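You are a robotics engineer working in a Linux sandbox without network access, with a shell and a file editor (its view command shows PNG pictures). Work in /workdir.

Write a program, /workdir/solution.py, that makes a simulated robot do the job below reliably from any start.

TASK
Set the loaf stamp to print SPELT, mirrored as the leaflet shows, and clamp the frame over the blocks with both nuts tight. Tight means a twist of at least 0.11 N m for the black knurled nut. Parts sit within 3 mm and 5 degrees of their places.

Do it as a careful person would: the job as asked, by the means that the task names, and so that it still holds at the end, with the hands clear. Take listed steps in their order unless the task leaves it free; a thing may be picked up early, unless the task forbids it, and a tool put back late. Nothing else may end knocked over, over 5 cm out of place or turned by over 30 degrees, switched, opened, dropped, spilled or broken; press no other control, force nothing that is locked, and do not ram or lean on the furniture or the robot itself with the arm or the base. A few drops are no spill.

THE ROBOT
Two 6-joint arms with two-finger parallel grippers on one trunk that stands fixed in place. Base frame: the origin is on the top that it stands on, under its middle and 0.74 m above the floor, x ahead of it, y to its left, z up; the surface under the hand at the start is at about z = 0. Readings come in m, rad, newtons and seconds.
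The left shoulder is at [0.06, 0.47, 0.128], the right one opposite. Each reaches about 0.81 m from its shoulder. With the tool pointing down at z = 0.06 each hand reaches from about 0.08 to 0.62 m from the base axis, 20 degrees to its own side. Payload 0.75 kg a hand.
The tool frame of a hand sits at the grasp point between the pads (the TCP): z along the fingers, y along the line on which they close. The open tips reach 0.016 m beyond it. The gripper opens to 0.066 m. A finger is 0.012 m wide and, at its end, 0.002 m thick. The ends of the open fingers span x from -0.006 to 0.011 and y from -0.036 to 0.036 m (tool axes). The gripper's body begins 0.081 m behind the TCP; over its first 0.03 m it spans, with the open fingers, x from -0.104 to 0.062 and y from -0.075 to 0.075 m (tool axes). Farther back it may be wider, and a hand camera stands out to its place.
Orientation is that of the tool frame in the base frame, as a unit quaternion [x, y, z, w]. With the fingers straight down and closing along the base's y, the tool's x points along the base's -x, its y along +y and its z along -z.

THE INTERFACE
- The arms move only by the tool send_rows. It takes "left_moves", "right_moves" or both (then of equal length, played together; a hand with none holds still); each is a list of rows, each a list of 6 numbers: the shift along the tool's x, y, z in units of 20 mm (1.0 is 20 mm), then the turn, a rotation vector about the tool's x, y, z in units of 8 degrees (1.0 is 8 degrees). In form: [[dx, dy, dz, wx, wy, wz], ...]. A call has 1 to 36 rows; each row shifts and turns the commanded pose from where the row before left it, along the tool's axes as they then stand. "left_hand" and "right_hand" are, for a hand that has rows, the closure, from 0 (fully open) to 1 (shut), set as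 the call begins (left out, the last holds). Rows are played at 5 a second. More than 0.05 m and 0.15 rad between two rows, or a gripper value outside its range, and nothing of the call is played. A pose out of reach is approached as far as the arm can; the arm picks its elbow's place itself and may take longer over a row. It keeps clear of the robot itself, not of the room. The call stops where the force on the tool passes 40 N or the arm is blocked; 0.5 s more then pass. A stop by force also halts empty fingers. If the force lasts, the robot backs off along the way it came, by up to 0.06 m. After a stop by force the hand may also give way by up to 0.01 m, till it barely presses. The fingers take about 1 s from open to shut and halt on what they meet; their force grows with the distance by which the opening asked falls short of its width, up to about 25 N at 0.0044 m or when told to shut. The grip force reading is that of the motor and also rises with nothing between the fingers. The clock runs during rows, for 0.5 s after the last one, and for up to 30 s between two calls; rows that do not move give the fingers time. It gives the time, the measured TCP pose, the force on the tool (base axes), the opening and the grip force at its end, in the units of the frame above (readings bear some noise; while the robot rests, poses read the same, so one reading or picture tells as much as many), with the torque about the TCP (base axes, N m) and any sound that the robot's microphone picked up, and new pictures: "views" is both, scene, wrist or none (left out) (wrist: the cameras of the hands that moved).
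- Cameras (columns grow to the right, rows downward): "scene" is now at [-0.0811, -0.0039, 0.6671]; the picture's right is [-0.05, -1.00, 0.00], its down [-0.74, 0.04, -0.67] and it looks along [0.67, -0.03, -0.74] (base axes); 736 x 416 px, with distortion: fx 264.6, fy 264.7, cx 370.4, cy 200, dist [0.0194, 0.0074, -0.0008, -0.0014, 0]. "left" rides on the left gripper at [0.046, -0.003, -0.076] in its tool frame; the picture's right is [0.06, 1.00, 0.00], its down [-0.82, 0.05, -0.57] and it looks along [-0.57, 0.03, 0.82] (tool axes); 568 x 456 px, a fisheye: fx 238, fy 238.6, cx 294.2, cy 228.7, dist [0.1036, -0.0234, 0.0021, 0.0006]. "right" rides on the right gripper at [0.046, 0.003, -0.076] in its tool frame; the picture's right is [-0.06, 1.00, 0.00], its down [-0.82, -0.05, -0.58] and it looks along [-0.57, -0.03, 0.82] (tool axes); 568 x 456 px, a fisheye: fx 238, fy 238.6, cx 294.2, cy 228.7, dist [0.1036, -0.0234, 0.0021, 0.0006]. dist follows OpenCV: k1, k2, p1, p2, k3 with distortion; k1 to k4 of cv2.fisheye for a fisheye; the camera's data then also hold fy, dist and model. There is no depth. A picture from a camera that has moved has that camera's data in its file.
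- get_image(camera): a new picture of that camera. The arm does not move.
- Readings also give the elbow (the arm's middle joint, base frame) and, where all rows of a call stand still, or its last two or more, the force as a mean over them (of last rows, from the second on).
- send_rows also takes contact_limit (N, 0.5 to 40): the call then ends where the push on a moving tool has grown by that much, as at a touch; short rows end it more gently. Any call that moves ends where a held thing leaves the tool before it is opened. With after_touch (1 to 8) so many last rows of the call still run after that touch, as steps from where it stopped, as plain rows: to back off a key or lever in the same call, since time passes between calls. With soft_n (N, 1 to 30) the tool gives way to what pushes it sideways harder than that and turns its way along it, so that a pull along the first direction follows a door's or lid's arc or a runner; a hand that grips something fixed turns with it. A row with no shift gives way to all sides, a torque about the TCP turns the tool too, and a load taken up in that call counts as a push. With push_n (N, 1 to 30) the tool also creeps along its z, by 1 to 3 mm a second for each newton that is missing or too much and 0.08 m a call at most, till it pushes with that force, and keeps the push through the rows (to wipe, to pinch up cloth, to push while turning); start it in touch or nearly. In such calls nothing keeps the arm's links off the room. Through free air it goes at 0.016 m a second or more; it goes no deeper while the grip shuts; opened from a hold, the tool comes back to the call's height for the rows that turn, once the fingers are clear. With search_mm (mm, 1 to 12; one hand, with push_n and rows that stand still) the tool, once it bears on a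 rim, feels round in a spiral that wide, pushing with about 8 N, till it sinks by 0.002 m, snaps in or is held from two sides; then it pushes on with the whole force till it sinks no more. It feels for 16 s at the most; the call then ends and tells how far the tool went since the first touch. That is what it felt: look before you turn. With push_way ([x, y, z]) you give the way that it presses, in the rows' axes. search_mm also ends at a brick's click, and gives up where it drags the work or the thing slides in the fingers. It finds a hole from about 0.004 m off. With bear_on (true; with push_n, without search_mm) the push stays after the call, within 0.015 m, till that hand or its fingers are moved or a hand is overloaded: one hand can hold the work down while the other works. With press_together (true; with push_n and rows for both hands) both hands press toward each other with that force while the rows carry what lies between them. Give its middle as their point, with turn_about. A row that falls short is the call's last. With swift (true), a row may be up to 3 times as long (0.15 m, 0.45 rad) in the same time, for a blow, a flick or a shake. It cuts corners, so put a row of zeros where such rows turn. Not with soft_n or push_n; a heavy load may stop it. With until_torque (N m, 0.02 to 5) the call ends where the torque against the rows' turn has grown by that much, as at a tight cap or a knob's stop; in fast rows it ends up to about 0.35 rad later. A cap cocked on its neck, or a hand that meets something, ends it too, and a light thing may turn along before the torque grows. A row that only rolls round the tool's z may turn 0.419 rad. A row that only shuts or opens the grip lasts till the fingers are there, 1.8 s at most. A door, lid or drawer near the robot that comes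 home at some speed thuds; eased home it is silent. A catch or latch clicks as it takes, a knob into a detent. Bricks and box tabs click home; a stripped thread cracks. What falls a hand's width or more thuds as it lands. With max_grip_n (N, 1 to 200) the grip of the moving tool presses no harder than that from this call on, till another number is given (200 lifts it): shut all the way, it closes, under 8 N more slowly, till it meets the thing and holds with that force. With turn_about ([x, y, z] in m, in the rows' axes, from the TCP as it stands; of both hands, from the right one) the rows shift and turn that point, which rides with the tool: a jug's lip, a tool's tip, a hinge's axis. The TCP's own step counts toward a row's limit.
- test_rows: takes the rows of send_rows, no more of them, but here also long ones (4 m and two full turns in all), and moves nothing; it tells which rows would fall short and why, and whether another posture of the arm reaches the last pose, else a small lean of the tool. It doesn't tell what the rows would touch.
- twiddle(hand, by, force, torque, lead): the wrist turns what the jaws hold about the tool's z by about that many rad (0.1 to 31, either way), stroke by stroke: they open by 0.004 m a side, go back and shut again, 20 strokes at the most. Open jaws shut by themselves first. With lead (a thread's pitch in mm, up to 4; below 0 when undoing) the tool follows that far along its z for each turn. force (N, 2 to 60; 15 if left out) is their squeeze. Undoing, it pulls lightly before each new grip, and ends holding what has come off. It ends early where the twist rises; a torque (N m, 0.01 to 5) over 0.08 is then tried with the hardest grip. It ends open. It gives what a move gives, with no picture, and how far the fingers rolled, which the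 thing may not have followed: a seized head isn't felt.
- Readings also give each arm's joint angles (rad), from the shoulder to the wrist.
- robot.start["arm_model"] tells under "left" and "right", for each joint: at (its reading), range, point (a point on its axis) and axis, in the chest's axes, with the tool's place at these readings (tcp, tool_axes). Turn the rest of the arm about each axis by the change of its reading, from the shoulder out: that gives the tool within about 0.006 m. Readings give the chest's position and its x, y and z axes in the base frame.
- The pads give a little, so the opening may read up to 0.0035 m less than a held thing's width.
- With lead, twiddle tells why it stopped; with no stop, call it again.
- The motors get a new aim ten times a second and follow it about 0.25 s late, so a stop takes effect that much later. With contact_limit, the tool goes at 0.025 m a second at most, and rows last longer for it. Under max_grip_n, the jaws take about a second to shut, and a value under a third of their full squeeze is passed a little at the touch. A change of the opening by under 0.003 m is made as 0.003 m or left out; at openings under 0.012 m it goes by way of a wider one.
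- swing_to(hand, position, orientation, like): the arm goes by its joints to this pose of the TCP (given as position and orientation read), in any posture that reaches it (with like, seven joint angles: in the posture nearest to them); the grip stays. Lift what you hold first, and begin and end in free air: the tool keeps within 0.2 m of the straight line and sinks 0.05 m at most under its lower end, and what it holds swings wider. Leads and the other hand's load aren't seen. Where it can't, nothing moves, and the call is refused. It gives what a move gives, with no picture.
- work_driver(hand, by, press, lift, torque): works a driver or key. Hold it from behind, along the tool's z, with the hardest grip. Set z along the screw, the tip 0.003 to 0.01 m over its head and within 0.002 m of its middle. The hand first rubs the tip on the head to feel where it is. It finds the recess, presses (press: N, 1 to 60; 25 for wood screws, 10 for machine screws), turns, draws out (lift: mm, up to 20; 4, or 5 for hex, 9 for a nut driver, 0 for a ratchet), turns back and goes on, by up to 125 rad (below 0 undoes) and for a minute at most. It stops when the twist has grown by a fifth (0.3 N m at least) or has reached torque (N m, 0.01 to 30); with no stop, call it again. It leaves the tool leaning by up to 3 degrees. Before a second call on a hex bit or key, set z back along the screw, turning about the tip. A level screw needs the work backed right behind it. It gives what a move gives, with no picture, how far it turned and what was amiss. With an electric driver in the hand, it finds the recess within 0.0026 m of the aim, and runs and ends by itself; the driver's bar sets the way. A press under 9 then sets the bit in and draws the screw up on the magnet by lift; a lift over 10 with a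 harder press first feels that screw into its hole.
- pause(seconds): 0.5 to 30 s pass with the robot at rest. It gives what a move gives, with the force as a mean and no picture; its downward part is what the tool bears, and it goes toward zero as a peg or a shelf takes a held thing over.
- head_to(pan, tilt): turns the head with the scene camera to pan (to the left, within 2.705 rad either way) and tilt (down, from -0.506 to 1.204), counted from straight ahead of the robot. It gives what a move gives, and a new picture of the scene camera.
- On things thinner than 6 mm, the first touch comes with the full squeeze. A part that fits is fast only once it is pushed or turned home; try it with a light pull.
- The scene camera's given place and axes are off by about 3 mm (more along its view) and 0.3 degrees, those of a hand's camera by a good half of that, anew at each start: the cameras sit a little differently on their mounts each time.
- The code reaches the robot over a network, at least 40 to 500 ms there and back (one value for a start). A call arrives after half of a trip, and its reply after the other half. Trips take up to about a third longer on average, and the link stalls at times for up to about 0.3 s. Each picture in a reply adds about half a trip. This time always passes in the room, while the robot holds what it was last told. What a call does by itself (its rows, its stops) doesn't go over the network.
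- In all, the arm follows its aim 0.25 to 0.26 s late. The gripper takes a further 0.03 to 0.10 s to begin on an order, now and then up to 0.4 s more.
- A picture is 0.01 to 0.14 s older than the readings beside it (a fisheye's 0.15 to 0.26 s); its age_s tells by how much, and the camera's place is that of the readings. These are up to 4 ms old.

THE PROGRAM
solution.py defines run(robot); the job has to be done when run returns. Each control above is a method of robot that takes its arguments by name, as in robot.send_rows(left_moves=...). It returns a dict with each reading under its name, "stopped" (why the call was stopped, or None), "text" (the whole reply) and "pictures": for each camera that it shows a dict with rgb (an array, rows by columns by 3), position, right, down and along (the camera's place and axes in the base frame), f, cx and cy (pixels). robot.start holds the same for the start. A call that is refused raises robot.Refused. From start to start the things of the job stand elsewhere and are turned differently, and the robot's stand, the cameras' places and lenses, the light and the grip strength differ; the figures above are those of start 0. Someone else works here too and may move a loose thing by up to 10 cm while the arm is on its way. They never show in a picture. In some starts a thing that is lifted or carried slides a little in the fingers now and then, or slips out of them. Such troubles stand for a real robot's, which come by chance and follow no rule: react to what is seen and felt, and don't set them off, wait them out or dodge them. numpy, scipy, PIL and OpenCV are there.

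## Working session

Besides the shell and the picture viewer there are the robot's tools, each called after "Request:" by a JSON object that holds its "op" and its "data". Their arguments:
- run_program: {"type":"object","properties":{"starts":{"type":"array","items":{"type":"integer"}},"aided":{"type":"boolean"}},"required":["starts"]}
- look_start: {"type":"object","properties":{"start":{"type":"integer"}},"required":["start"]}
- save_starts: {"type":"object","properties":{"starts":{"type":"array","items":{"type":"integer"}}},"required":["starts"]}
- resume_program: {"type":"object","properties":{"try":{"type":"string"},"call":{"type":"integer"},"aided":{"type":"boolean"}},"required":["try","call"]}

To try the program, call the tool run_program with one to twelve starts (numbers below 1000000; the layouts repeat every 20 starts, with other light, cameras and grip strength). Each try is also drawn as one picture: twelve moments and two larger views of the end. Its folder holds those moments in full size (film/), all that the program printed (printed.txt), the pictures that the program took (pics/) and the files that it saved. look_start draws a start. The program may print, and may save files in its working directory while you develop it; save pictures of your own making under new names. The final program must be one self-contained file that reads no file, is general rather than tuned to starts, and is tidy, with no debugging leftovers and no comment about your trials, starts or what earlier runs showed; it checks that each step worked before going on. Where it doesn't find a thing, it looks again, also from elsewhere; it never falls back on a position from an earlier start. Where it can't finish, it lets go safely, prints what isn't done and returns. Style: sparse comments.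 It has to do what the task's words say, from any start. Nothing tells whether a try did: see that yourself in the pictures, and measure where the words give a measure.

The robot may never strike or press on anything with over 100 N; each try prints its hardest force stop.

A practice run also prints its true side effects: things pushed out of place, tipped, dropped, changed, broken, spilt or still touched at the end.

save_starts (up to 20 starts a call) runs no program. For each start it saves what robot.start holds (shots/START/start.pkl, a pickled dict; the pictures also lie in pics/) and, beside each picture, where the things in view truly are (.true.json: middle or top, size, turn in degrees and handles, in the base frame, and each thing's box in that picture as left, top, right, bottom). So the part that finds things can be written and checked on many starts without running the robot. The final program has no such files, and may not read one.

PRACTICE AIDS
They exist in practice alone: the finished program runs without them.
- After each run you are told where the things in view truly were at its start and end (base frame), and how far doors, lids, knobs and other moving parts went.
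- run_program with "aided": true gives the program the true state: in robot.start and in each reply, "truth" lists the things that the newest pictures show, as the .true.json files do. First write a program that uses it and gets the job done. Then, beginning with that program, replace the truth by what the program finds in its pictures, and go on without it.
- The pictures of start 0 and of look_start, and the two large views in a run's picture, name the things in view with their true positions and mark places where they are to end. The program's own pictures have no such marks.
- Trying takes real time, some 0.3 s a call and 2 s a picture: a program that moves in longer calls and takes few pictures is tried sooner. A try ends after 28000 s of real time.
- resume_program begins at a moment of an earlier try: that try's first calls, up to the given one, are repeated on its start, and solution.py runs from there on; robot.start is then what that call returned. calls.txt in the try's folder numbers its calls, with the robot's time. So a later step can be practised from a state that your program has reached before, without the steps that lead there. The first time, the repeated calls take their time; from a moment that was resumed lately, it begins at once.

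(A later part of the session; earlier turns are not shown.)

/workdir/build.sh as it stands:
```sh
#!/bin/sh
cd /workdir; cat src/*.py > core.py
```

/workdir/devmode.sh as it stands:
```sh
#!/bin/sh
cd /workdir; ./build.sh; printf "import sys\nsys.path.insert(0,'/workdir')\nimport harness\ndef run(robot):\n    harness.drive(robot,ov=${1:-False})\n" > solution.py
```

Request:
{"op": "run_program", "data": {"starts": [124,125,126,127,128,129,130,131,132,133,134,135], "aided": false}}

```text
start 124: the program ran to its end; ended at 1244 s after 374 calls; force stops 0; side effects: none; picture: runs/049_start124/film.png
truly, at the start (base frame, m): walnut stamp stock middle [0.365, 0.07, 0.038], turned -90.0 degrees; letter-p block middle [0.31, 0.27, 0.031], turned -90.0 degrees; wheat-ear block middle [0.493, 0.353, 0.031], turned -4.0 degrees; letter-t block middle [0.377, 0.369, 0.03], turned -97.0 degrees; letter-l block middle [0.326, -0.201, 0.03], turned 178.0 degrees; wheat-ear block middle [0.308, -0.258, 0.031], turned 105.0 degrees; letter-s block middle [0.418, -0.177, 0.031], turned -67.0 degrees; letter-e block middle [0.381, 0.249, 0.03], turned -78.0 degrees; keeper frame middle [0.485, 0.04, 0.016], turned -90.0 degrees; black knurled nut middle [0.395, -0.288, 0.019], turned -7.0 degrees; black knurled nut middle [0.454, -0.227, 0.019], turned 169.0 degrees; letter-y block middle [0.39, -0.13, 0.031], turned -94.0 degrees; loaf stamp board middle [0.37, 0.07, 0.006], turned -90.0 degrees; letter-o block middle [0.31, 0.335, 0.031], turned -93.0 degrees; loaf stamp leaflet middle [0.647, -0.153, 0.133], turned -90.0 degrees
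truly, at the end (base frame, m): walnut stamp stock middle [0.366, 0.071, 0.038], turned -90.0 degrees; letter-p block middle [0.367, 0.043, 0.053], turned -90.0 degrees; wheat-ear block middle [0.366, 0.155, 0.053], turned -90.0 degrees; letter-t block middle [0.367, 0.127, 0.052], turned -90.0 degrees; letter-l block middle [0.367, 0.099, 0.052], turned -90.0 degrees; wheat-ear block middle [0.366, -0.013, 0.053], turned -90.0 degrees; letter-s block middle [0.366, 0.015, 0.053], turned -90.0 degrees; letter-e block middle [0.367, 0.071, 0.052], turned -90.0 degrees; keeper frame middle [0.367, 0.071, 0.048], turned -90.0 degrees; black knurled nut middle [0.366, 0.187, 0.058], turned -29.0 degrees; black knurled nut middle [0.366, -0.045, 0.058], turned 153.0 degrees; letter-o block middle [0.31, 0.335, 0.031], turned -93.0 degrees; letter-y block middle [0.39, -0.13, 0.031], turned -94.0 degrees; loaf stamp board middle [0.37, 0.07, 0.006], turned -90.0 degrees; napkin middle [0.548, -0.566, 0.026], its own corners [[0.475, -0.494, 0.001], [0.531, -0.618, 0.001], [0.5, -0.659, 0.01], [0.69, -0.5, 0.003]], 23% lying open; dark trug handle middle [0.425, 0.69, 0.008], turned -90.0 degrees
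The stamp is set and clamped.

start 125: the program ran to its end; ended at 1161 s after 380 calls; force stops 0; side effects: none; picture: runs/049_start125/film.png
truly, at the start (base frame, m): walnut stamp stock middle [0.365, 0.17, 0.038], turned -90.0 degrees; letter-p block middle [0.31, 0.37, 0.031], turned -90.0 degrees; wheat-ear block middle [0.528, 0.308, 0.031], turned -90.0 degrees; letter-t block middle [0.429, 0.442, 0.03], turned 162.0 degrees; letter-l block middle [0.31, -0.03, 0.03], turned -88.0 degrees; wheat-ear block middle [0.324, -0.084, 0.031], turned -8.0 degrees; letter-s block middle [0.354, -0.186, 0.031], turned -105.0 degrees; letter-e block middle [0.431, 0.382, 0.03], turned -146.0 degrees; keeper frame middle [0.485, 0.14, 0.016], turned -90.0 degrees; black knurled nut middle [0.469, -0.202, 0.019], turned -16.0 degrees; black knurled nut middle [0.5, -0.108, 0.019], turned -90.0 degrees; loaf stamp board middle [0.37, 0.17, 0.006], turned -90.0 degrees; letter-y block middle [0.39, -0.03, 0.031], turned -94.0 degrees; letter-o block middle [0.31, 0.435, 0.031], turned -93.0 degrees; loaf stamp leaflet middle [0.649, -0.045, 0.133], turned -90.0 degrees
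truly, at the end (base frame, m): walnut stamp stock middle [0.366, 0.169, 0.038], turned -90.0 degrees; letter-p block middle [0.366, 0.141, 0.053], turned -90.0 degrees; wheat-ear block middle [0.367, 0.253, 0.053], turned -90.0 degrees; letter-t block middle [0.367, 0.225, 0.052], turned -91.0 degrees; letter-l block middle [0.366, 0.197, 0.052], turned -90.0 degrees; wheat-ear block middle [0.366, 0.086, 0.053], turned -90.0 degrees; letter-s block middle [0.366, 0.113, 0.053], turned -90.0 degrees; letter-e block middle [0.366, 0.169, 0.052], turned -90.0 degrees; keeper frame middle [0.367, 0.169, 0.048], turned -90.0 degrees; black knurled nut middle [0.367, 0.285, 0.058], turned -33.0 degrees; black knurled nut middle [0.366, 0.053, 0.058], turned -109.0 degrees; letter-o block middle [0.31, 0.435, 0.031], turned -93.0 degrees; loaf stamp board middle [0.37, 0.17, 0.006], turned -90.0 degrees; napkin middle [0.548, -0.466, 0.026], its own corners [[0.475, -0.394, 0.001], [0.531, -0.518, 0.001], [0.5, -0.559, 0.01], [0.69, -0.4, 0.003]], 23% lying open; letter-y block middle [0.39, -0.03, 0.031], turned -94.0 degrees
The stamp is set and clamped.

start 126: the program ran to its end; ended at 1154 s after 367 calls; force stops 0; side effects: none; picture: runs/049_start126/film.png
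truly, at the start (base frame, m): walnut stamp stock middle [0.365, 0.07, 0.038], turned -90.0 degrees; letter-p block middle [0.31, 0.27, 0.031], turned -90.0 degrees; wheat-ear block middle [0.474, 0.215, 0.031], turned 45.0 degrees; letter-t block middle [0.523, 0.341, 0.03], turned -166.0 degrees; letter-l block middle [0.31, -0.13, 0.03], turned -88.0 degrees; wheat-ear block middle [0.323, -0.261, 0.031], turned -143.0 degrees; letter-s block middle [0.368, -0.204, 0.031], turned -132.0 degrees; letter-e block middle [0.527, 0.219, 0.03], turned 177.0 degrees; keeper frame middle [0.485, 0.04, 0.016], turned -90.0 degrees; black knurled nut middle [0.411, -0.299, 0.019], turned -116.0 degrees; black knurled nut middle [0.508, -0.173, 0.019], turned 171.0 degrees; loaf stamp board middle [0.37, 0.07, 0.006], turned -90.0 degrees; letter-y block middle [0.39, -0.13, 0.031], turned -94.0 degrees; letter-o block middle [0.31, 0.335, 0.031], turned -93.0 degrees; loaf stamp leaflet middle [0.645, -0.17, 0.133], turned -90.0 degrees
truly, at the end (base frame, m): walnut stamp stock middle [0.365, 0.071, 0.038], turned -90.0 degrees; letter-p block middle [0.365, 0.042, 0.053], turned -90.0 degrees; wheat-ear block middle [0.364, 0.154, 0.053], turned -90.0 degrees; letter-t block middle [0.365, 0.126, 0.052], turned -90.0 degrees; letter-l block middle [0.365, 0.098, 0.052], turned -90.0 degrees; wheat-ear block middle [0.365, -0.013, 0.053], turned -90.0 degrees; letter-s block middle [0.365, 0.015, 0.053], turned -90.0 degrees; letter-e block middle [0.365, 0.07, 0.052], turned -90.0 degrees; keeper frame middle [0.364, 0.071, 0.048], turned -90.0 degrees; black knurled nut middle [0.364, 0.187, 0.058], turned -138.0 degrees; black knurled nut middle [0.365, -0.045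, 0.058], turned 154.0 degrees; letter-o block middle [0.31, 0.335, 0.031], turned -93.0 degrees; letter-y block middle [0.39, -0.13, 0.031], turned -94.0 degrees; loaf stamp board middle [0.37, 0.07, 0.006], turned -90.0 degrees; napkin middle [0.548, -0.566, 0.026], its own corners [[0.475, -0.494, 0.001], [0.531, -0.617, 0.001], [0.5, -0.658, 0.01], [0.69, -0.5, 0.003]], 23% lying open; dark trug handle middle [0.425, 0.69, 0.008], turned -90.0 degrees
the left arm stopped: stopped in row 5 (left hand): the held thing left the tool; the commanded pose is now the measured one
the frame slipped from the fingers
the nut is not where it was
The stamp is set and clamped.

start 127: the program ran to its end; ended at 998 s after 337 calls; force stops 0; side effects: none; picture: runs/049_start127/film.png
truly, at the start (base frame, m): walnut stamp stock middle [0.365, 0.07, 0.038], turned -90.0 degrees; letter-p block middle [0.31, 0.27, 0.031], turned -90.0 degrees; wheat-ear block middle [0.435, 0.246, 0.031], turned -168.0 degrees; letter-t block middle [0.509, 0.287, 0.03], turned 122.0 degrees; letter-l block middle [0.31, -0.13, 0.03], turned -88.0 degrees; wheat-ear block middle [0.329, -0.198, 0.031], turned -169.0 degrees; letter-s block middle [0.443, -0.189, 0.031], turned -27.0 degrees; letter-e block middle [0.483, 0.381, 0.03], turned -140.0 degrees; keeper frame middle [0.485, 0.04, 0.016], turned -90.0 degrees; black knurled nut middle [0.385, -0.277, 0.019], turned 148.0 degrees; black knurled nut middle [0.44, -0.292, 0.019], turned 97.0 degrees; loaf stamp board middle [0.37, 0.07, 0.006], turned -90.0 degrees; letter-y block middle [0.39, -0.13, 0.031], turned -94.0 degrees; letter-o block middle [0.31, 0.335, 0.031], turned -93.0 degrees;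 loaf stamp leaflet middle [0.647, -0.171, 0.133], turned -90.0 degrees
truly, at the end (base frame, m): walnut stamp stock middle [0.367, 0.071, 0.038], turned -90.0 degrees; letter-p block middle [0.367, 0.043, 0.053], turned -90.0 degrees; wheat-ear block middle [0.368, 0.154, 0.053], turned -90.0 degrees; letter-t block middle [0.368, 0.126, 0.052], turned -90.0 degrees; letter-l block middle [0.368, 0.098, 0.052], turned -90.0 degrees; wheat-ear block middle [0.367, -0.013, 0.053], turned -90.0 degrees; letter-s block middle [0.367, 0.015, 0.053], turned -90.0 degrees; letter-e block middle [0.367, 0.07, 0.052], turned -91.0 degrees; keeper frame middle [0.368, 0.071, 0.048], turned -90.0 degrees; black knurled nut middle [0.366, -0.045, 0.058], turned 129.0 degrees; black knurled nut middle [0.368, 0.187, 0.058], turned 77.0 degrees; letter-o block middle [0.31, 0.335, 0.031], turned -93.0 degrees; letter-y block middle [0.39, -0.13, 0.031], turned -94.0 degrees; loaf stamp board middle [0.37, 0.07, 0.006], turned -90.0 degrees; napkin middle [0.548, -0.566, 0.026], its own corners [[0.475, -0.494, 0.001], [0.531, -0.618, 0.001], [0.5, -0.659, 0.01], [0.69, -0.5, 0.003]], 23% lying open; dark trug handle middle [0.425, 0.69, 0.008], turned -90.0 degrees
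The stamp is set and clamped.

start 128: the program ran to its end; ended at 1149 s after 368 calls; force stops 0; side effects: none; picture: runs/049_start128/film.png
truly, at the start (base frame, m): walnut stamp stock middle [0.365, 0.12, 0.038], turned -90.0 degrees; letter-p block middle [0.322, 0.296, 0.031], turned 78.0 degrees; wheat-ear block middle [0.511, 0.344, 0.031], turned -21.0 degrees; letter-t block middle [0.448, 0.303, 0.03], turned 118.0 degrees; letter-l block middle [0.31, -0.08, 0.03], turned -88.0 degrees; wheat-ear block middle [0.322, -0.234, 0.031], turned 132.0 degrees; letter-s block middle [0.492, -0.194, 0.031], turned 45.0 degrees; letter-e block middle [0.382, 0.442, 0.03], turned -114.0 degrees; keeper frame middle [0.478, 0.129, 0.016], turned 84.0 degrees; black knurled nut middle [0.497, -0.089, 0.019], turned -176.0 degrees; black knurled nut middle [0.402, -0.226, 0.019], turned 73.0 degrees; letter-y block middle [0.39, -0.08, 0.031], turned -94.0 degrees; loaf stamp board middle [0.37, 0.12, 0.006], turned -90.0 degrees; letter-o block middle [0.31, 0.385, 0.031], turned -93.0 degrees; loaf stamp leaflet middle [0.646, -0.107, 0.133], turned -90.0 degrees
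truly, at the end (base frame, m): walnut stamp stock middle [0.365, 0.122, 0.038], turned -91.0 degrees; letter-p block middle [0.364, 0.094, 0.053], turned -91.0 degrees; wheat-ear block middle [0.366, 0.206, 0.053], turned -91.0 degrees; letter-t block middle [0.366, 0.178, 0.052], turned -91.0 degrees; letter-l block middle [0.365, 0.15, 0.052], turned -91.0 degrees; wheat-ear block middle [0.363, 0.038, 0.053], turned -91.0 degrees; letter-s block middle [0.364, 0.066, 0.053], turned 89.0 degrees; letter-e block middle [0.365, 0.122, 0.052], turned -91.0 degrees; keeper frame middle [0.365, 0.122, 0.048], turned 89.0 degrees; black knurled nut middle [0.363, 0.006, 0.058], turned 164.0 degrees; black knurled nut middle [0.366, 0.238, 0.058], turned 57.0 degrees; letter-o block middle [0.31, 0.385, 0.031], turned -93.0 degrees; loaf stamp board middle [0.37, 0.12, 0.006], turned -90.0 degrees; letter-y block middle [0.39, -0.08, 0.031], turned -94.0 degrees; napkin middle [0.548, -0.516, 0.026], its own corners [[0.475, -0.444, 0.001], [0.531, -0.567, 0.001], [0.5, -0.608, 0.01], [0.69, -0.45, 0.003]], 23% lying open; dark trug handle middle [0.425, 0.74, 0.008], turned -90.0 degrees
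the fingers missed the nut
The stamp is set and clamped.

start 129: the program ran to its end; ended at 1171 s after 334 calls; force stops 0; side effects: none; picture: runs/049_start129/film.png
truly, at the start (base frame, m): walnut stamp stock middle [0.365, 0.07, 0.038], turned -90.0 degrees; letter-p block middle [0.31, 0.27, 0.031], turned -90.0 degrees; wheat-ear block middle [0.434, 0.254, 0.031], turned 155.0 degrees; letter-t block middle [0.524, 0.261, 0.03], turned 21.0 degrees; letter-l block middle [0.31, -0.13, 0.03], turned -88.0 degrees; wheat-ear block middle [0.313, -0.286, 0.031], turned -164.0 degrees; letter-s block middle [0.359, -0.262, 0.031], turned -168.0 degrees; letter-e block middle [0.38, 0.393, 0.03], turned -17.0 degrees; keeper frame middle [0.485, 0.04, 0.016], turned -90.0 degrees; black knurled nut middle [0.403, -0.184, 0.019], turned -56.0 degrees; black knurled nut middle [0.514, -0.229, 0.019], turned 148.0 degrees; letter-y block middle [0.39, -0.13, 0.031], turned -94.0 degrees; loaf stamp board middle [0.37, 0.07, 0.006], turned -90.0 degrees; letter-o block middle [0.31, 0.335, 0.031], turned -93.0 degrees; loaf stamp leaflet middle [0.645, -0.17, 0.133], turned -90.0 degrees
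truly, at the end (base frame, m): walnut stamp stock middle [0.365, 0.069, 0.038], turned -90.0 degrees; letter-p block middle [0.365, 0.041, 0.053], turned -90.0 degrees; wheat-ear block middle [0.365, 0.153, 0.053], turned -90.0 degrees; letter-t block middle [0.365, 0.125, 0.052], turned -90.0 degrees; letter-l block middle [0.365, 0.097, 0.052], turned -90.0 degrees; wheat-ear block middle [0.365, -0.015, 0.053], turned -90.0 degrees; letter-s block middle [0.365, 0.013, 0.053], turned -90.0 degrees; letter-e block middle [0.365, 0.069, 0.052], turned -90.0 degrees; keeper frame middle [0.365, 0.069, 0.048], turned -90.0 degrees; black knurled nut middle [0.366, -0.047, 0.058], turned -71.0 degrees; black knurled nut middle [0.365, 0.185, 0.058], turned 23.0 degrees; letter-o block middle [0.31, 0.335, 0.031], turned -93.0 degrees; letter-y block middle [0.39, -0.13, 0.031], turned -94.0 degrees; loaf stamp board middle [0.37, 0.07, 0.006], turned -90.0 degrees; napkin middle [0.548, -0.566, 0.026], its own corners [[0.475, -0.494, 0.001], [0.531, -0.618, 0.001], [0.5, -0.659, 0.01], [0.69, -0.5, 0.003]], 23% lying open; dark trug handle middle [0.425, 0.69, 0.008], turned -90.0 degrees
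The stamp is set and clamped.

start 130: the program ran to its end; ended at 1092 s after 342 calls; force stops 0; side effects: none; picture: runs/049_start130/film.png
truly, at the start (base frame, m): walnut stamp stock middle [0.366, 0.061, 0.038], turned -90.0 degrees; letter-p block middle [0.31, 0.27, 0.031], turned -90.0 degrees; wheat-ear block middle [0.536, 0.296, 0.031], turned -95.0 degrees; letter-t block middle [0.447, 0.338, 0.03], turned 173.0 degrees; letter-l block middle [0.31, -0.13, 0.03], turned -88.0 degrees; wheat-ear block middle [0.31, -0.195, 0.031], turned 88.0 degrees; letter-s block middle [0.474, -0.23, 0.031], turned -175.0 degrees; letter-e block middle [0.498, 0.204, 0.03], turned 73.0 degrees; keeper frame middle [0.485, 0.04, 0.016], turned -90.0 degrees; black knurled nut middle [0.493, -0.294, 0.019], turned 129.0 degrees; black knurled nut middle [0.423, -0.239, 0.019], turned -67.0 degrees; loaf stamp board middle [0.37, 0.07, 0.006], turned -90.0 degrees; letter-y block middle [0.39, -0.13, 0.031], turned -94.0 degrees; letter-o block middle [0.31, 0.335, 0.031], turned -93.0 degrees; loaf stamp leaflet middle [0.645, -0.17, 0.133], turned -90.0 degrees
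truly, at the end (base frame, m): walnut stamp stock middle [0.367, 0.06, 0.038], turned -90.0 degrees; letter-p block middle [0.366, 0.032, 0.053], turned -90.0 degrees; wheat-ear block middle [0.367, 0.144, 0.053], turned -90.0 degrees; letter-t block middle [0.367, 0.116, 0.052], turned -90.0 degrees; letter-l block middle [0.367, 0.088, 0.052], turned -91.0 degrees; wheat-ear block middle [0.366, -0.024, 0.053], turned -91.0 degrees; letter-s block middle [0.366, 0.004, 0.053], turned -90.0 degrees; letter-e block middle [0.367, 0.06, 0.052], turned -91.0 degrees; keeper frame middle [0.367, 0.06, 0.048], turned -90.0 degrees; black knurled nut middle [0.367, 0.176, 0.058], turned 113.0 degrees; black knurled nut middle [0.366, -0.056, 0.058], turned -84.0 degrees; letter-o block middle [0.31, 0.335, 0.031], turned -93.0 degrees; letter-y block middle [0.39, -0.13, 0.031], turned -94.0 degrees; loaf stamp board middle [0.37, 0.07, 0.006], turned -90.0 degrees; napkin middle [0.548, -0.566, 0.026], its own corners [[0.475, -0.494, 0.001], [0.531, -0.617, 0.001], [0.5, -0.658, 0.01], [0.69, -0.5, 0.003]], 23% lying open; dark trug handle middle [0.425, 0.69, 0.008], turned -90.0 degrees
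the block is not where it was
The stamp is set and clamped.

start 131: the program ran to its end; ended at 1390 s after 429 calls; force stops 0; side effects: none; picture: runs/049_start131/film.png
truly, at the start (base frame, m): walnut stamp stock middle [0.365, 0.07, 0.038], turned -90.0 degrees; letter-p block middle [0.31, 0.27, 0.031], turned -90.0 degrees; wheat-ear block middle [0.379, 0.397, 0.031], turned 178.0 degrees; letter-t block middle [0.58, 0.231, 0.017], turned -98.0 degrees; letter-l block middle [0.327, -0.284, 0.03], turned 39.0 degrees; wheat-ear block middle [0.325, -0.113, 0.031], turned 39.0 degrees; letter-s block middle [0.362, -0.168, 0.031], turned 90.0 degrees; letter-e block middle [0.464, 0.388, 0.03], turned -46.0 degrees; keeper frame middle [0.485, 0.04, 0.016], turned -90.0 degrees; black knurled nut middle [0.47, -0.271, 0.019], turned 93.0 degrees; black knurled nut middle [0.441, -0.196, 0.019], turned -11.0 degrees; letter-y block middle [0.39, -0.13, 0.031], turned -94.0 degrees; loaf stamp board middle [0.37, 0.07, 0.006], turned -90.0 degrees; letter-o block middle [0.31, 0.335, 0.031], turned -93.0 degrees; loaf stamp leaflet middle [0.645, -0.17, 0.133], turned -90.0 degrees
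truly, at the end (base frame, m): walnut stamp stock middle [0.365, 0.071, 0.038], turned -90.0 degrees; letter-p block middle [0.364, 0.043, 0.053], turned -90.0 degrees; wheat-ear block middle [0.364, -0.013, 0.053], turned -90.0 degrees; letter-t block middle [0.365, 0.126, 0.052], turned -90.0 degrees; letter-l block middle [0.365, 0.099, 0.052], turned -91.0 degrees; wheat-ear block middle [0.365, 0.155, 0.053], turned -90.0 degrees; letter-s block middle [0.364, 0.015, 0.053], turned 90.0 degrees; letter-e block middle [0.365, 0.071, 0.052], turned -91.0 degrees; keeper frame middle [0.364, 0.071, 0.048], turned -90.0 degrees; black knurled nut middle [0.365, 0.187, 0.058], turned 75.0 degrees; black knurled nut middle [0.364, -0.045, 0.058], turned -29.0 degrees; letter-o block middle [0.31, 0.335, 0.031], turned -93.0 degrees; letter-y block middle [0.39, -0.13, 0.031], turned -94.0 degrees; loaf stamp board middle [0.37, 0.07, 0.006], turned -90.0 degrees; napkin middle [0.548, -0.566, 0.026], its own corners [[0.475, -0.494, 0.001], [0.531, -0.617, 0.001], [0.5, -0.658, 0.01], [0.69, -0.5, 0.003]], 23% lying open; dark trug handle middle [0.425, 0.69, 0.008], turned -90.0 degrees
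the block is not where it was
the block is not where it was
The stamp is set and clamped.

start 132: the program ran to its end; ended at 1348 s after 419 calls; force stops 0; side effects: none; picture: runs/049_start132/film.png
truly, at the start (base frame, m): walnut stamp stock middle [0.379, 0.1, 0.038], turned 92.0 degrees; letter-p block middle [0.31, 0.27, 0.031], turned -90.0 degrees; wheat-ear block middle [0.464, 0.389, 0.031], turned 38.0 degrees; letter-t block middle [0.511, 0.22, 0.03], turned -1.0 degrees; letter-l block middle [0.306, -0.094, 0.03], turned 0.0 degrees; wheat-ear block middle [0.329, -0.274, 0.031], turned -127.0 degrees; letter-s block middle [0.5, -0.139, 0.031], turned 115.0 degrees; letter-e block middle [0.347, 0.419, 0.03], turned -157.0 degrees; keeper frame middle [0.485, 0.04, 0.016], turned -90.0 degrees; black knurled nut middle [0.436, -0.28, 0.019], turned -91.0 degrees; black knurled nut middle [0.496, -0.263, 0.019], turned -72.0 degrees; letter-y block middle [0.39, -0.13, 0.031], turned -94.0 degrees; loaf stamp board middle [0.37, 0.07, 0.006], turned -90.0 degrees; letter-o block middle [0.31, 0.335, 0.031], turned -93.0 degrees; loaf stamp leaflet middle [0.645, -0.17, 0.133], turned -90.0 degrees
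truly, at the end (base frame, m): walnut stamp stock middle [0.379, 0.101, 0.038], turned 92.0 degrees; letter-p block middle [0.379, 0.128, 0.053], turned 92.0 degrees; wheat-ear block middle [0.377, 0.184, 0.053], turned 92.0 degrees; letter-t block middle [0.381, 0.045, 0.052], turned 91.0 degrees; letter-l block middle [0.38, 0.073, 0.052], turned 91.0 degrees; wheat-ear block middle [0.382, 0.017, 0.053], turned 92.0 degrees; letter-s block middle [0.378, 0.156, 0.053], turned 92.0 degrees; letter-e block middle [0.379, 0.101, 0.052], turned 91.0 degrees; keeper frame middle [0.38, 0.1, 0.048], turned -88.0 degrees; black knurled nut middle [0.382, -0.015, 0.058], turned -108.0 degrees; black knurled nut middle [0.376, 0.217, 0.058], turned -92.0 degrees; letter-o block middle [0.31, 0.335, 0.031], turned -93.0 degrees; letter-y block middle [0.39, -0.13, 0.031], turned -94.0 degrees; loaf stamp board middle [0.37, 0.07, 0.006], turned -90.0 degrees; napkin middle [0.548, -0.566, 0.026], its own corners [[0.475, -0.494, 0.001], [0.531, -0.617, 0.001], [0.5, -0.658, 0.01], [0.69, -0.5, 0.003]], 23% lying open; dark trug handle middle [0.425, 0.69, 0.008], turned -90.0 degrees
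The stamp is set and clamped.

start 133: the program ran to its end; ended at 1102 s after 358 calls; force stops 0; side effects: none; picture: runs/049_start133/film.png
truly, at the start (base frame, m): walnut stamp stock middle [0.365, 0.07, 0.038], turned -90.0 degrees; letter-p block middle [0.323, 0.247, 0.031], turned -121.0 degrees; wheat-ear block middle [0.399, 0.397, 0.031], turned -12.0 degrees; letter-t block middle [0.466, 0.386, 0.03], turned 88.0 degrees; letter-l block middle [0.31, -0.142, 0.03], turned -132.0 degrees; wheat-ear block middle [0.31, -0.195, 0.031], turned 88.0 degrees; letter-s block middle [0.355, -0.271, 0.031], turned -39.0 degrees; letter-e block middle [0.432, 0.333, 0.03], turned -116.0 degrees; keeper frame middle [0.485, 0.04, 0.016], turned -90.0 degrees; black knurled nut middle [0.419, -0.301, 0.019], turned 141.0 degrees; black knurled nut middle [0.463, -0.128, 0.019], turned -60.0 degrees; letter-y block middle [0.39, -0.13, 0.031], turned -94.0 degrees; loaf stamp board middle [0.37, 0.07, 0.006], turned -90.0 degrees; letter-o block middle [0.31, 0.335, 0.031], turned -93.0 degrees; loaf stamp leaflet middle [0.645, -0.17, 0.133], turned -90.0 degrees
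truly, at the end (base frame, m): walnut stamp stock middle [0.365, 0.071, 0.038], turned -90.0 degrees; letter-p block middle [0.365, 0.043, 0.053], turned -90.0 degrees; wheat-ear block middle [0.366, 0.155, 0.053], turned -90.0 degrees; letter-t block middle [0.366, 0.127, 0.052], turned -90.0 degrees; letter-l block middle [0.366, 0.099, 0.052], turned -90.0 degrees; wheat-ear block middle [0.365, -0.012, 0.053], turned -90.0 degrees; letter-s block middle [0.365, 0.015, 0.053], turned -90.0 degrees; letter-e block middle [0.366, 0.071, 0.052], turned -90.0 degrees; keeper frame middle [0.366, 0.072, 0.048], turned -90.0 degrees; black knurled nut middle [0.366, 0.187, 0.058], turned 122.0 degrees; black knurled nut middle [0.364, -0.045, 0.058], turned -79.0 degrees; letter-o block middle [0.31, 0.335, 0.031], turned -93.0 degrees; letter-y block middle [0.39, -0.13, 0.031], turned -94.0 degrees; loaf stamp board middle [0.37, 0.07, 0.006], turned -90.0 degrees; napkin middle [0.548, -0.566, 0.026], its own corners [[0.475, -0.494, 0.001], [0.531, -0.618, 0.001], [0.5, -0.659, 0.01], [0.69, -0.5, 0.003]], 23% lying open; dark trug handle middle [0.425, 0.69, 0.008], turned -90.0 degrees
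The stamp is set and clamped.

start 134: the program ran to its end; ended at 1238 s after 405 calls; force stops 0; side effects: none; picture: runs/049_start134/film.png
truly, at the start (base frame, m): walnut stamp stock middle [0.33, 0.156, 0.038], turned 96.0 degrees; letter-p block middle [0.31, 0.37, 0.031], turned -90.0 degrees; wheat-ear block middle [0.435, 0.378, 0.031], turned -38.0 degrees; letter-t block middle [0.456, 0.308, 0.03], turned -16.0 degrees; letter-l block middle [0.31, -0.03, 0.03], turned -88.0 degrees; wheat-ear block middle [0.31, -0.095, 0.031], turned 88.0 degrees; letter-s block middle [0.41, -0.155, 0.031], turned -101.0 degrees; letter-e block middle [0.508, 0.357, 0.03], turned 98.0 degrees; keeper frame middle [0.485, 0.14, 0.016], turned -90.0 degrees; black knurled nut middle [0.493, -0.167, 0.019], turned 165.0 degrees; black knurled nut middle [0.474, -0.064, 0.019], turned -67.0 degrees; letter-y block middle [0.39, -0.03, 0.031], turned -94.0 degrees; loaf stamp board middle [0.37, 0.17, 0.006], turned -90.0 degrees; letter-o block middle [0.31, 0.435, 0.031], turned -93.0 degrees; loaf stamp leaflet middle [0.645, -0.07, 0.133], turned -90.0 degrees
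truly, at the end (base frame, m): walnut stamp stock middle [0.33, 0.157, 0.038], turned 96.0 degrees; letter-p block middle [0.328, 0.184, 0.053], turned 96.0 degrees; wheat-ear block middle [0.323, 0.24, 0.053], turned 96.0 degrees; letter-t block middle [0.336, 0.101, 0.052], turned 96.0 degrees; letter-l block middle [0.333, 0.129, 0.052], turned 96.0 degrees; wheat-ear block middle [0.338, 0.073, 0.053], turned 96.0 degrees; letter-s block middle [0.325, 0.212, 0.053], turned -85.0 degrees; letter-e block middle [0.33, 0.157, 0.052], turned 96.0 degrees; keeper frame middle [0.331, 0.156, 0.048], turned -84.0 degrees; black knurled nut middle [0.342, 0.041, 0.058], turned 154.0 degrees; black knurled nut middle [0.319, 0.272, 0.058], turned -78.0 degrees; letter-o block middle [0.31, 0.435, 0.031], turned -93.0 degrees; loaf stamp board middle [0.37, 0.17, 0.006], turned -90.0 degrees; napkin middle [0.548, -0.466, 0.026], its own corners [[0.475, -0.394, 0.001], [0.531, -0.518, 0.001], [0.5, -0.559, 0.01], [0.69, -0.4, 0.003]], 23% lying open; letter-y block middle [0.39, -0.03, 0.031], turned -94.0 degrees
the left arm stopped: stopped in row 8 (left hand): the held thing left the tool; the commanded pose is now the measured one
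the frame slipped from the fingers
the left arm stopped: stopped in row 15 (left hand): the held thing left the tool; the commanded pose is now the measured one
the frame slipped from the fingers
The stamp is set and clamped.

start 135: the program ran to its end; ended at 1345 s after 395 calls; force stops 0; side effects: none; picture: runs/049_start135/film.png
truly, at the start (base frame, m): walnut stamp stock middle [0.365, -0.03, 0.038], turned -90.0 degrees; letter-p block middle [0.31, 0.17, 0.031], turned -90.0 degrees; wheat-ear block middle [0.489, 0.28, 0.031], turned 61.0 degrees; letter-t block middle [0.421, 0.201, 0.03], turned 67.0 degrees; letter-l block middle [0.31, -0.23, 0.03], turned -88.0 degrees; wheat-ear block middle [0.31, -0.295, 0.031], turned 88.0 degrees; letter-s block middle [0.371, -0.365, 0.031], turned -111.0 degrees; letter-e block middle [0.569, 0.217, 0.012], turned -152.0 degrees; keeper frame middle [0.485, -0.06, 0.016], turned -90.0 degrees; black knurled nut middle [0.391, -0.275, 0.019], turned -3.0 degrees; black knurled nut middle [0.454, -0.339, 0.019], turned 163.0 degrees; dark trug handle middle [0.425, 0.59, 0.008], turned -90.0 degrees; trug middle [0.59, 0.598, 0.065], turned -90.0 degrees; letter-y block middle [0.39, -0.23, 0.031], turned -94.0 degrees; loaf stamp board middle [0.37, -0.03, 0.006], turned -90.0 degrees; loaf stamp leaflet middle [0.645, -0.27, 0.133], turned -90.0 degrees
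truly, at the end (base frame, m): walnut stamp stock middle [0.365, -0.03, 0.038], turned -90.0 degrees; letter-p block middle [0.364, -0.058, 0.053], turned -90.0 degrees; wheat-ear block middle [0.365, 0.054, 0.053], turned -90.0 degrees; letter-t block middle [0.365, 0.026, 0.052], turned -90.0 degrees; letter-l block middle [0.365, -0.002, 0.052], turned -90.0 degrees; wheat-ear block middle [0.364, -0.114, 0.053], turned -90.0 degrees; letter-s block middle [0.364, -0.086, 0.053], turned -90.0 degrees; letter-e block middle [0.364, -0.03, 0.052], turned -90.0 degrees; keeper frame middle [0.364, -0.03, 0.048], turned -90.0 degrees; black knurled nut middle [0.364, -0.146, 0.058], turned -23.0 degrees; black knurled nut middle [0.365, 0.086, 0.058], turned 150.0 degrees; letter-o block middle [0.31, 0.235, 0.031], turned -93.0 degrees; letter-y block middle [0.39, -0.23, 0.031], turned -94.0 degrees; dark trug handle middle [0.425, 0.59, 0.008], turned -90.0 degrees; loaf stamp board middle [0.37, -0.03, 0.006], turned -90.0 degrees; loaf stamp leaflet middle [0.645, -0.27, 0.133], turned -90.0 degrees
The stamp is set and clamped.
```

View /workdir/runs/049_start134/film.png

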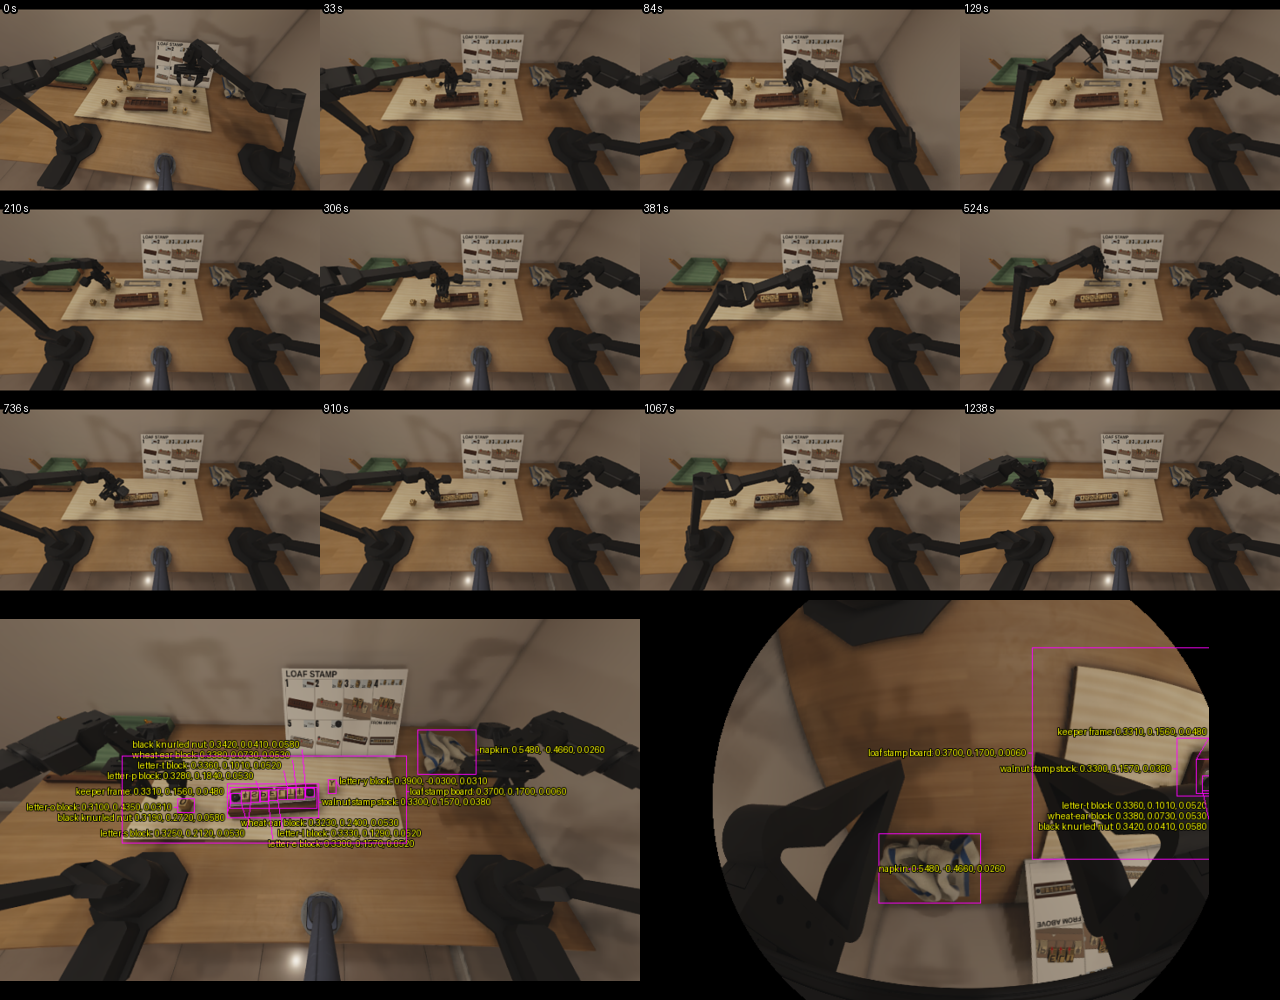

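```bash
cd /workdir; grep -n "left the tool" runs/049_start134/calls.txt | cut -c1-300; head -5 runs/049_start134/calls.txt | cut -c1-300; cat slips.py; ls runs/049_start134
```

```text
1 0.8 s swing_to
2 5.3 s send_rows
3 6.2 s swing_to
4 13.0 s send_rows
5 14.3 s head_to
import glob,pickle,re,sys,numpy as np
for d in sorted(glob.glob('runs/*/')):
    if d[5:8]<(sys.argv[1] if len(sys.argv)>1 else '000'): continue
    try: L=open(d+'log.txt').read() 
    except: L=''
    try: st,log=pickle.load(open(d+'rec.pkl','rb'))
    except Exception as e: continue
    for i,(n,kw,r) in enumerate(log):
        if isinstance(r,tuple) or not r.get('stopped') or 'left the tool' not in r['stopped']: continue
        h='left' if 'left_moves' in kw else 'right'
        j=i-1
        while j>0 and not (log[j][1].get(h+'_hand',0)>.9): j-=1
        print(d[5:-1],i+1,r['stopped'][:18],'of',len(kw[h+'_moves']),'calls since grip',i-j,'dt %.1f'%(r['t']-log[j][2]['t']),'w %.0f'%(log[j][2][h+'_width']*1e3),'from',log[j][2][h+'_position'],'at',r[h+'_position'])
calls.txt
film
film.png
pics
printed.txt
solution.py
```

```bash
cd /workdir && ./devmode.sh
```

```text
(no output)
```

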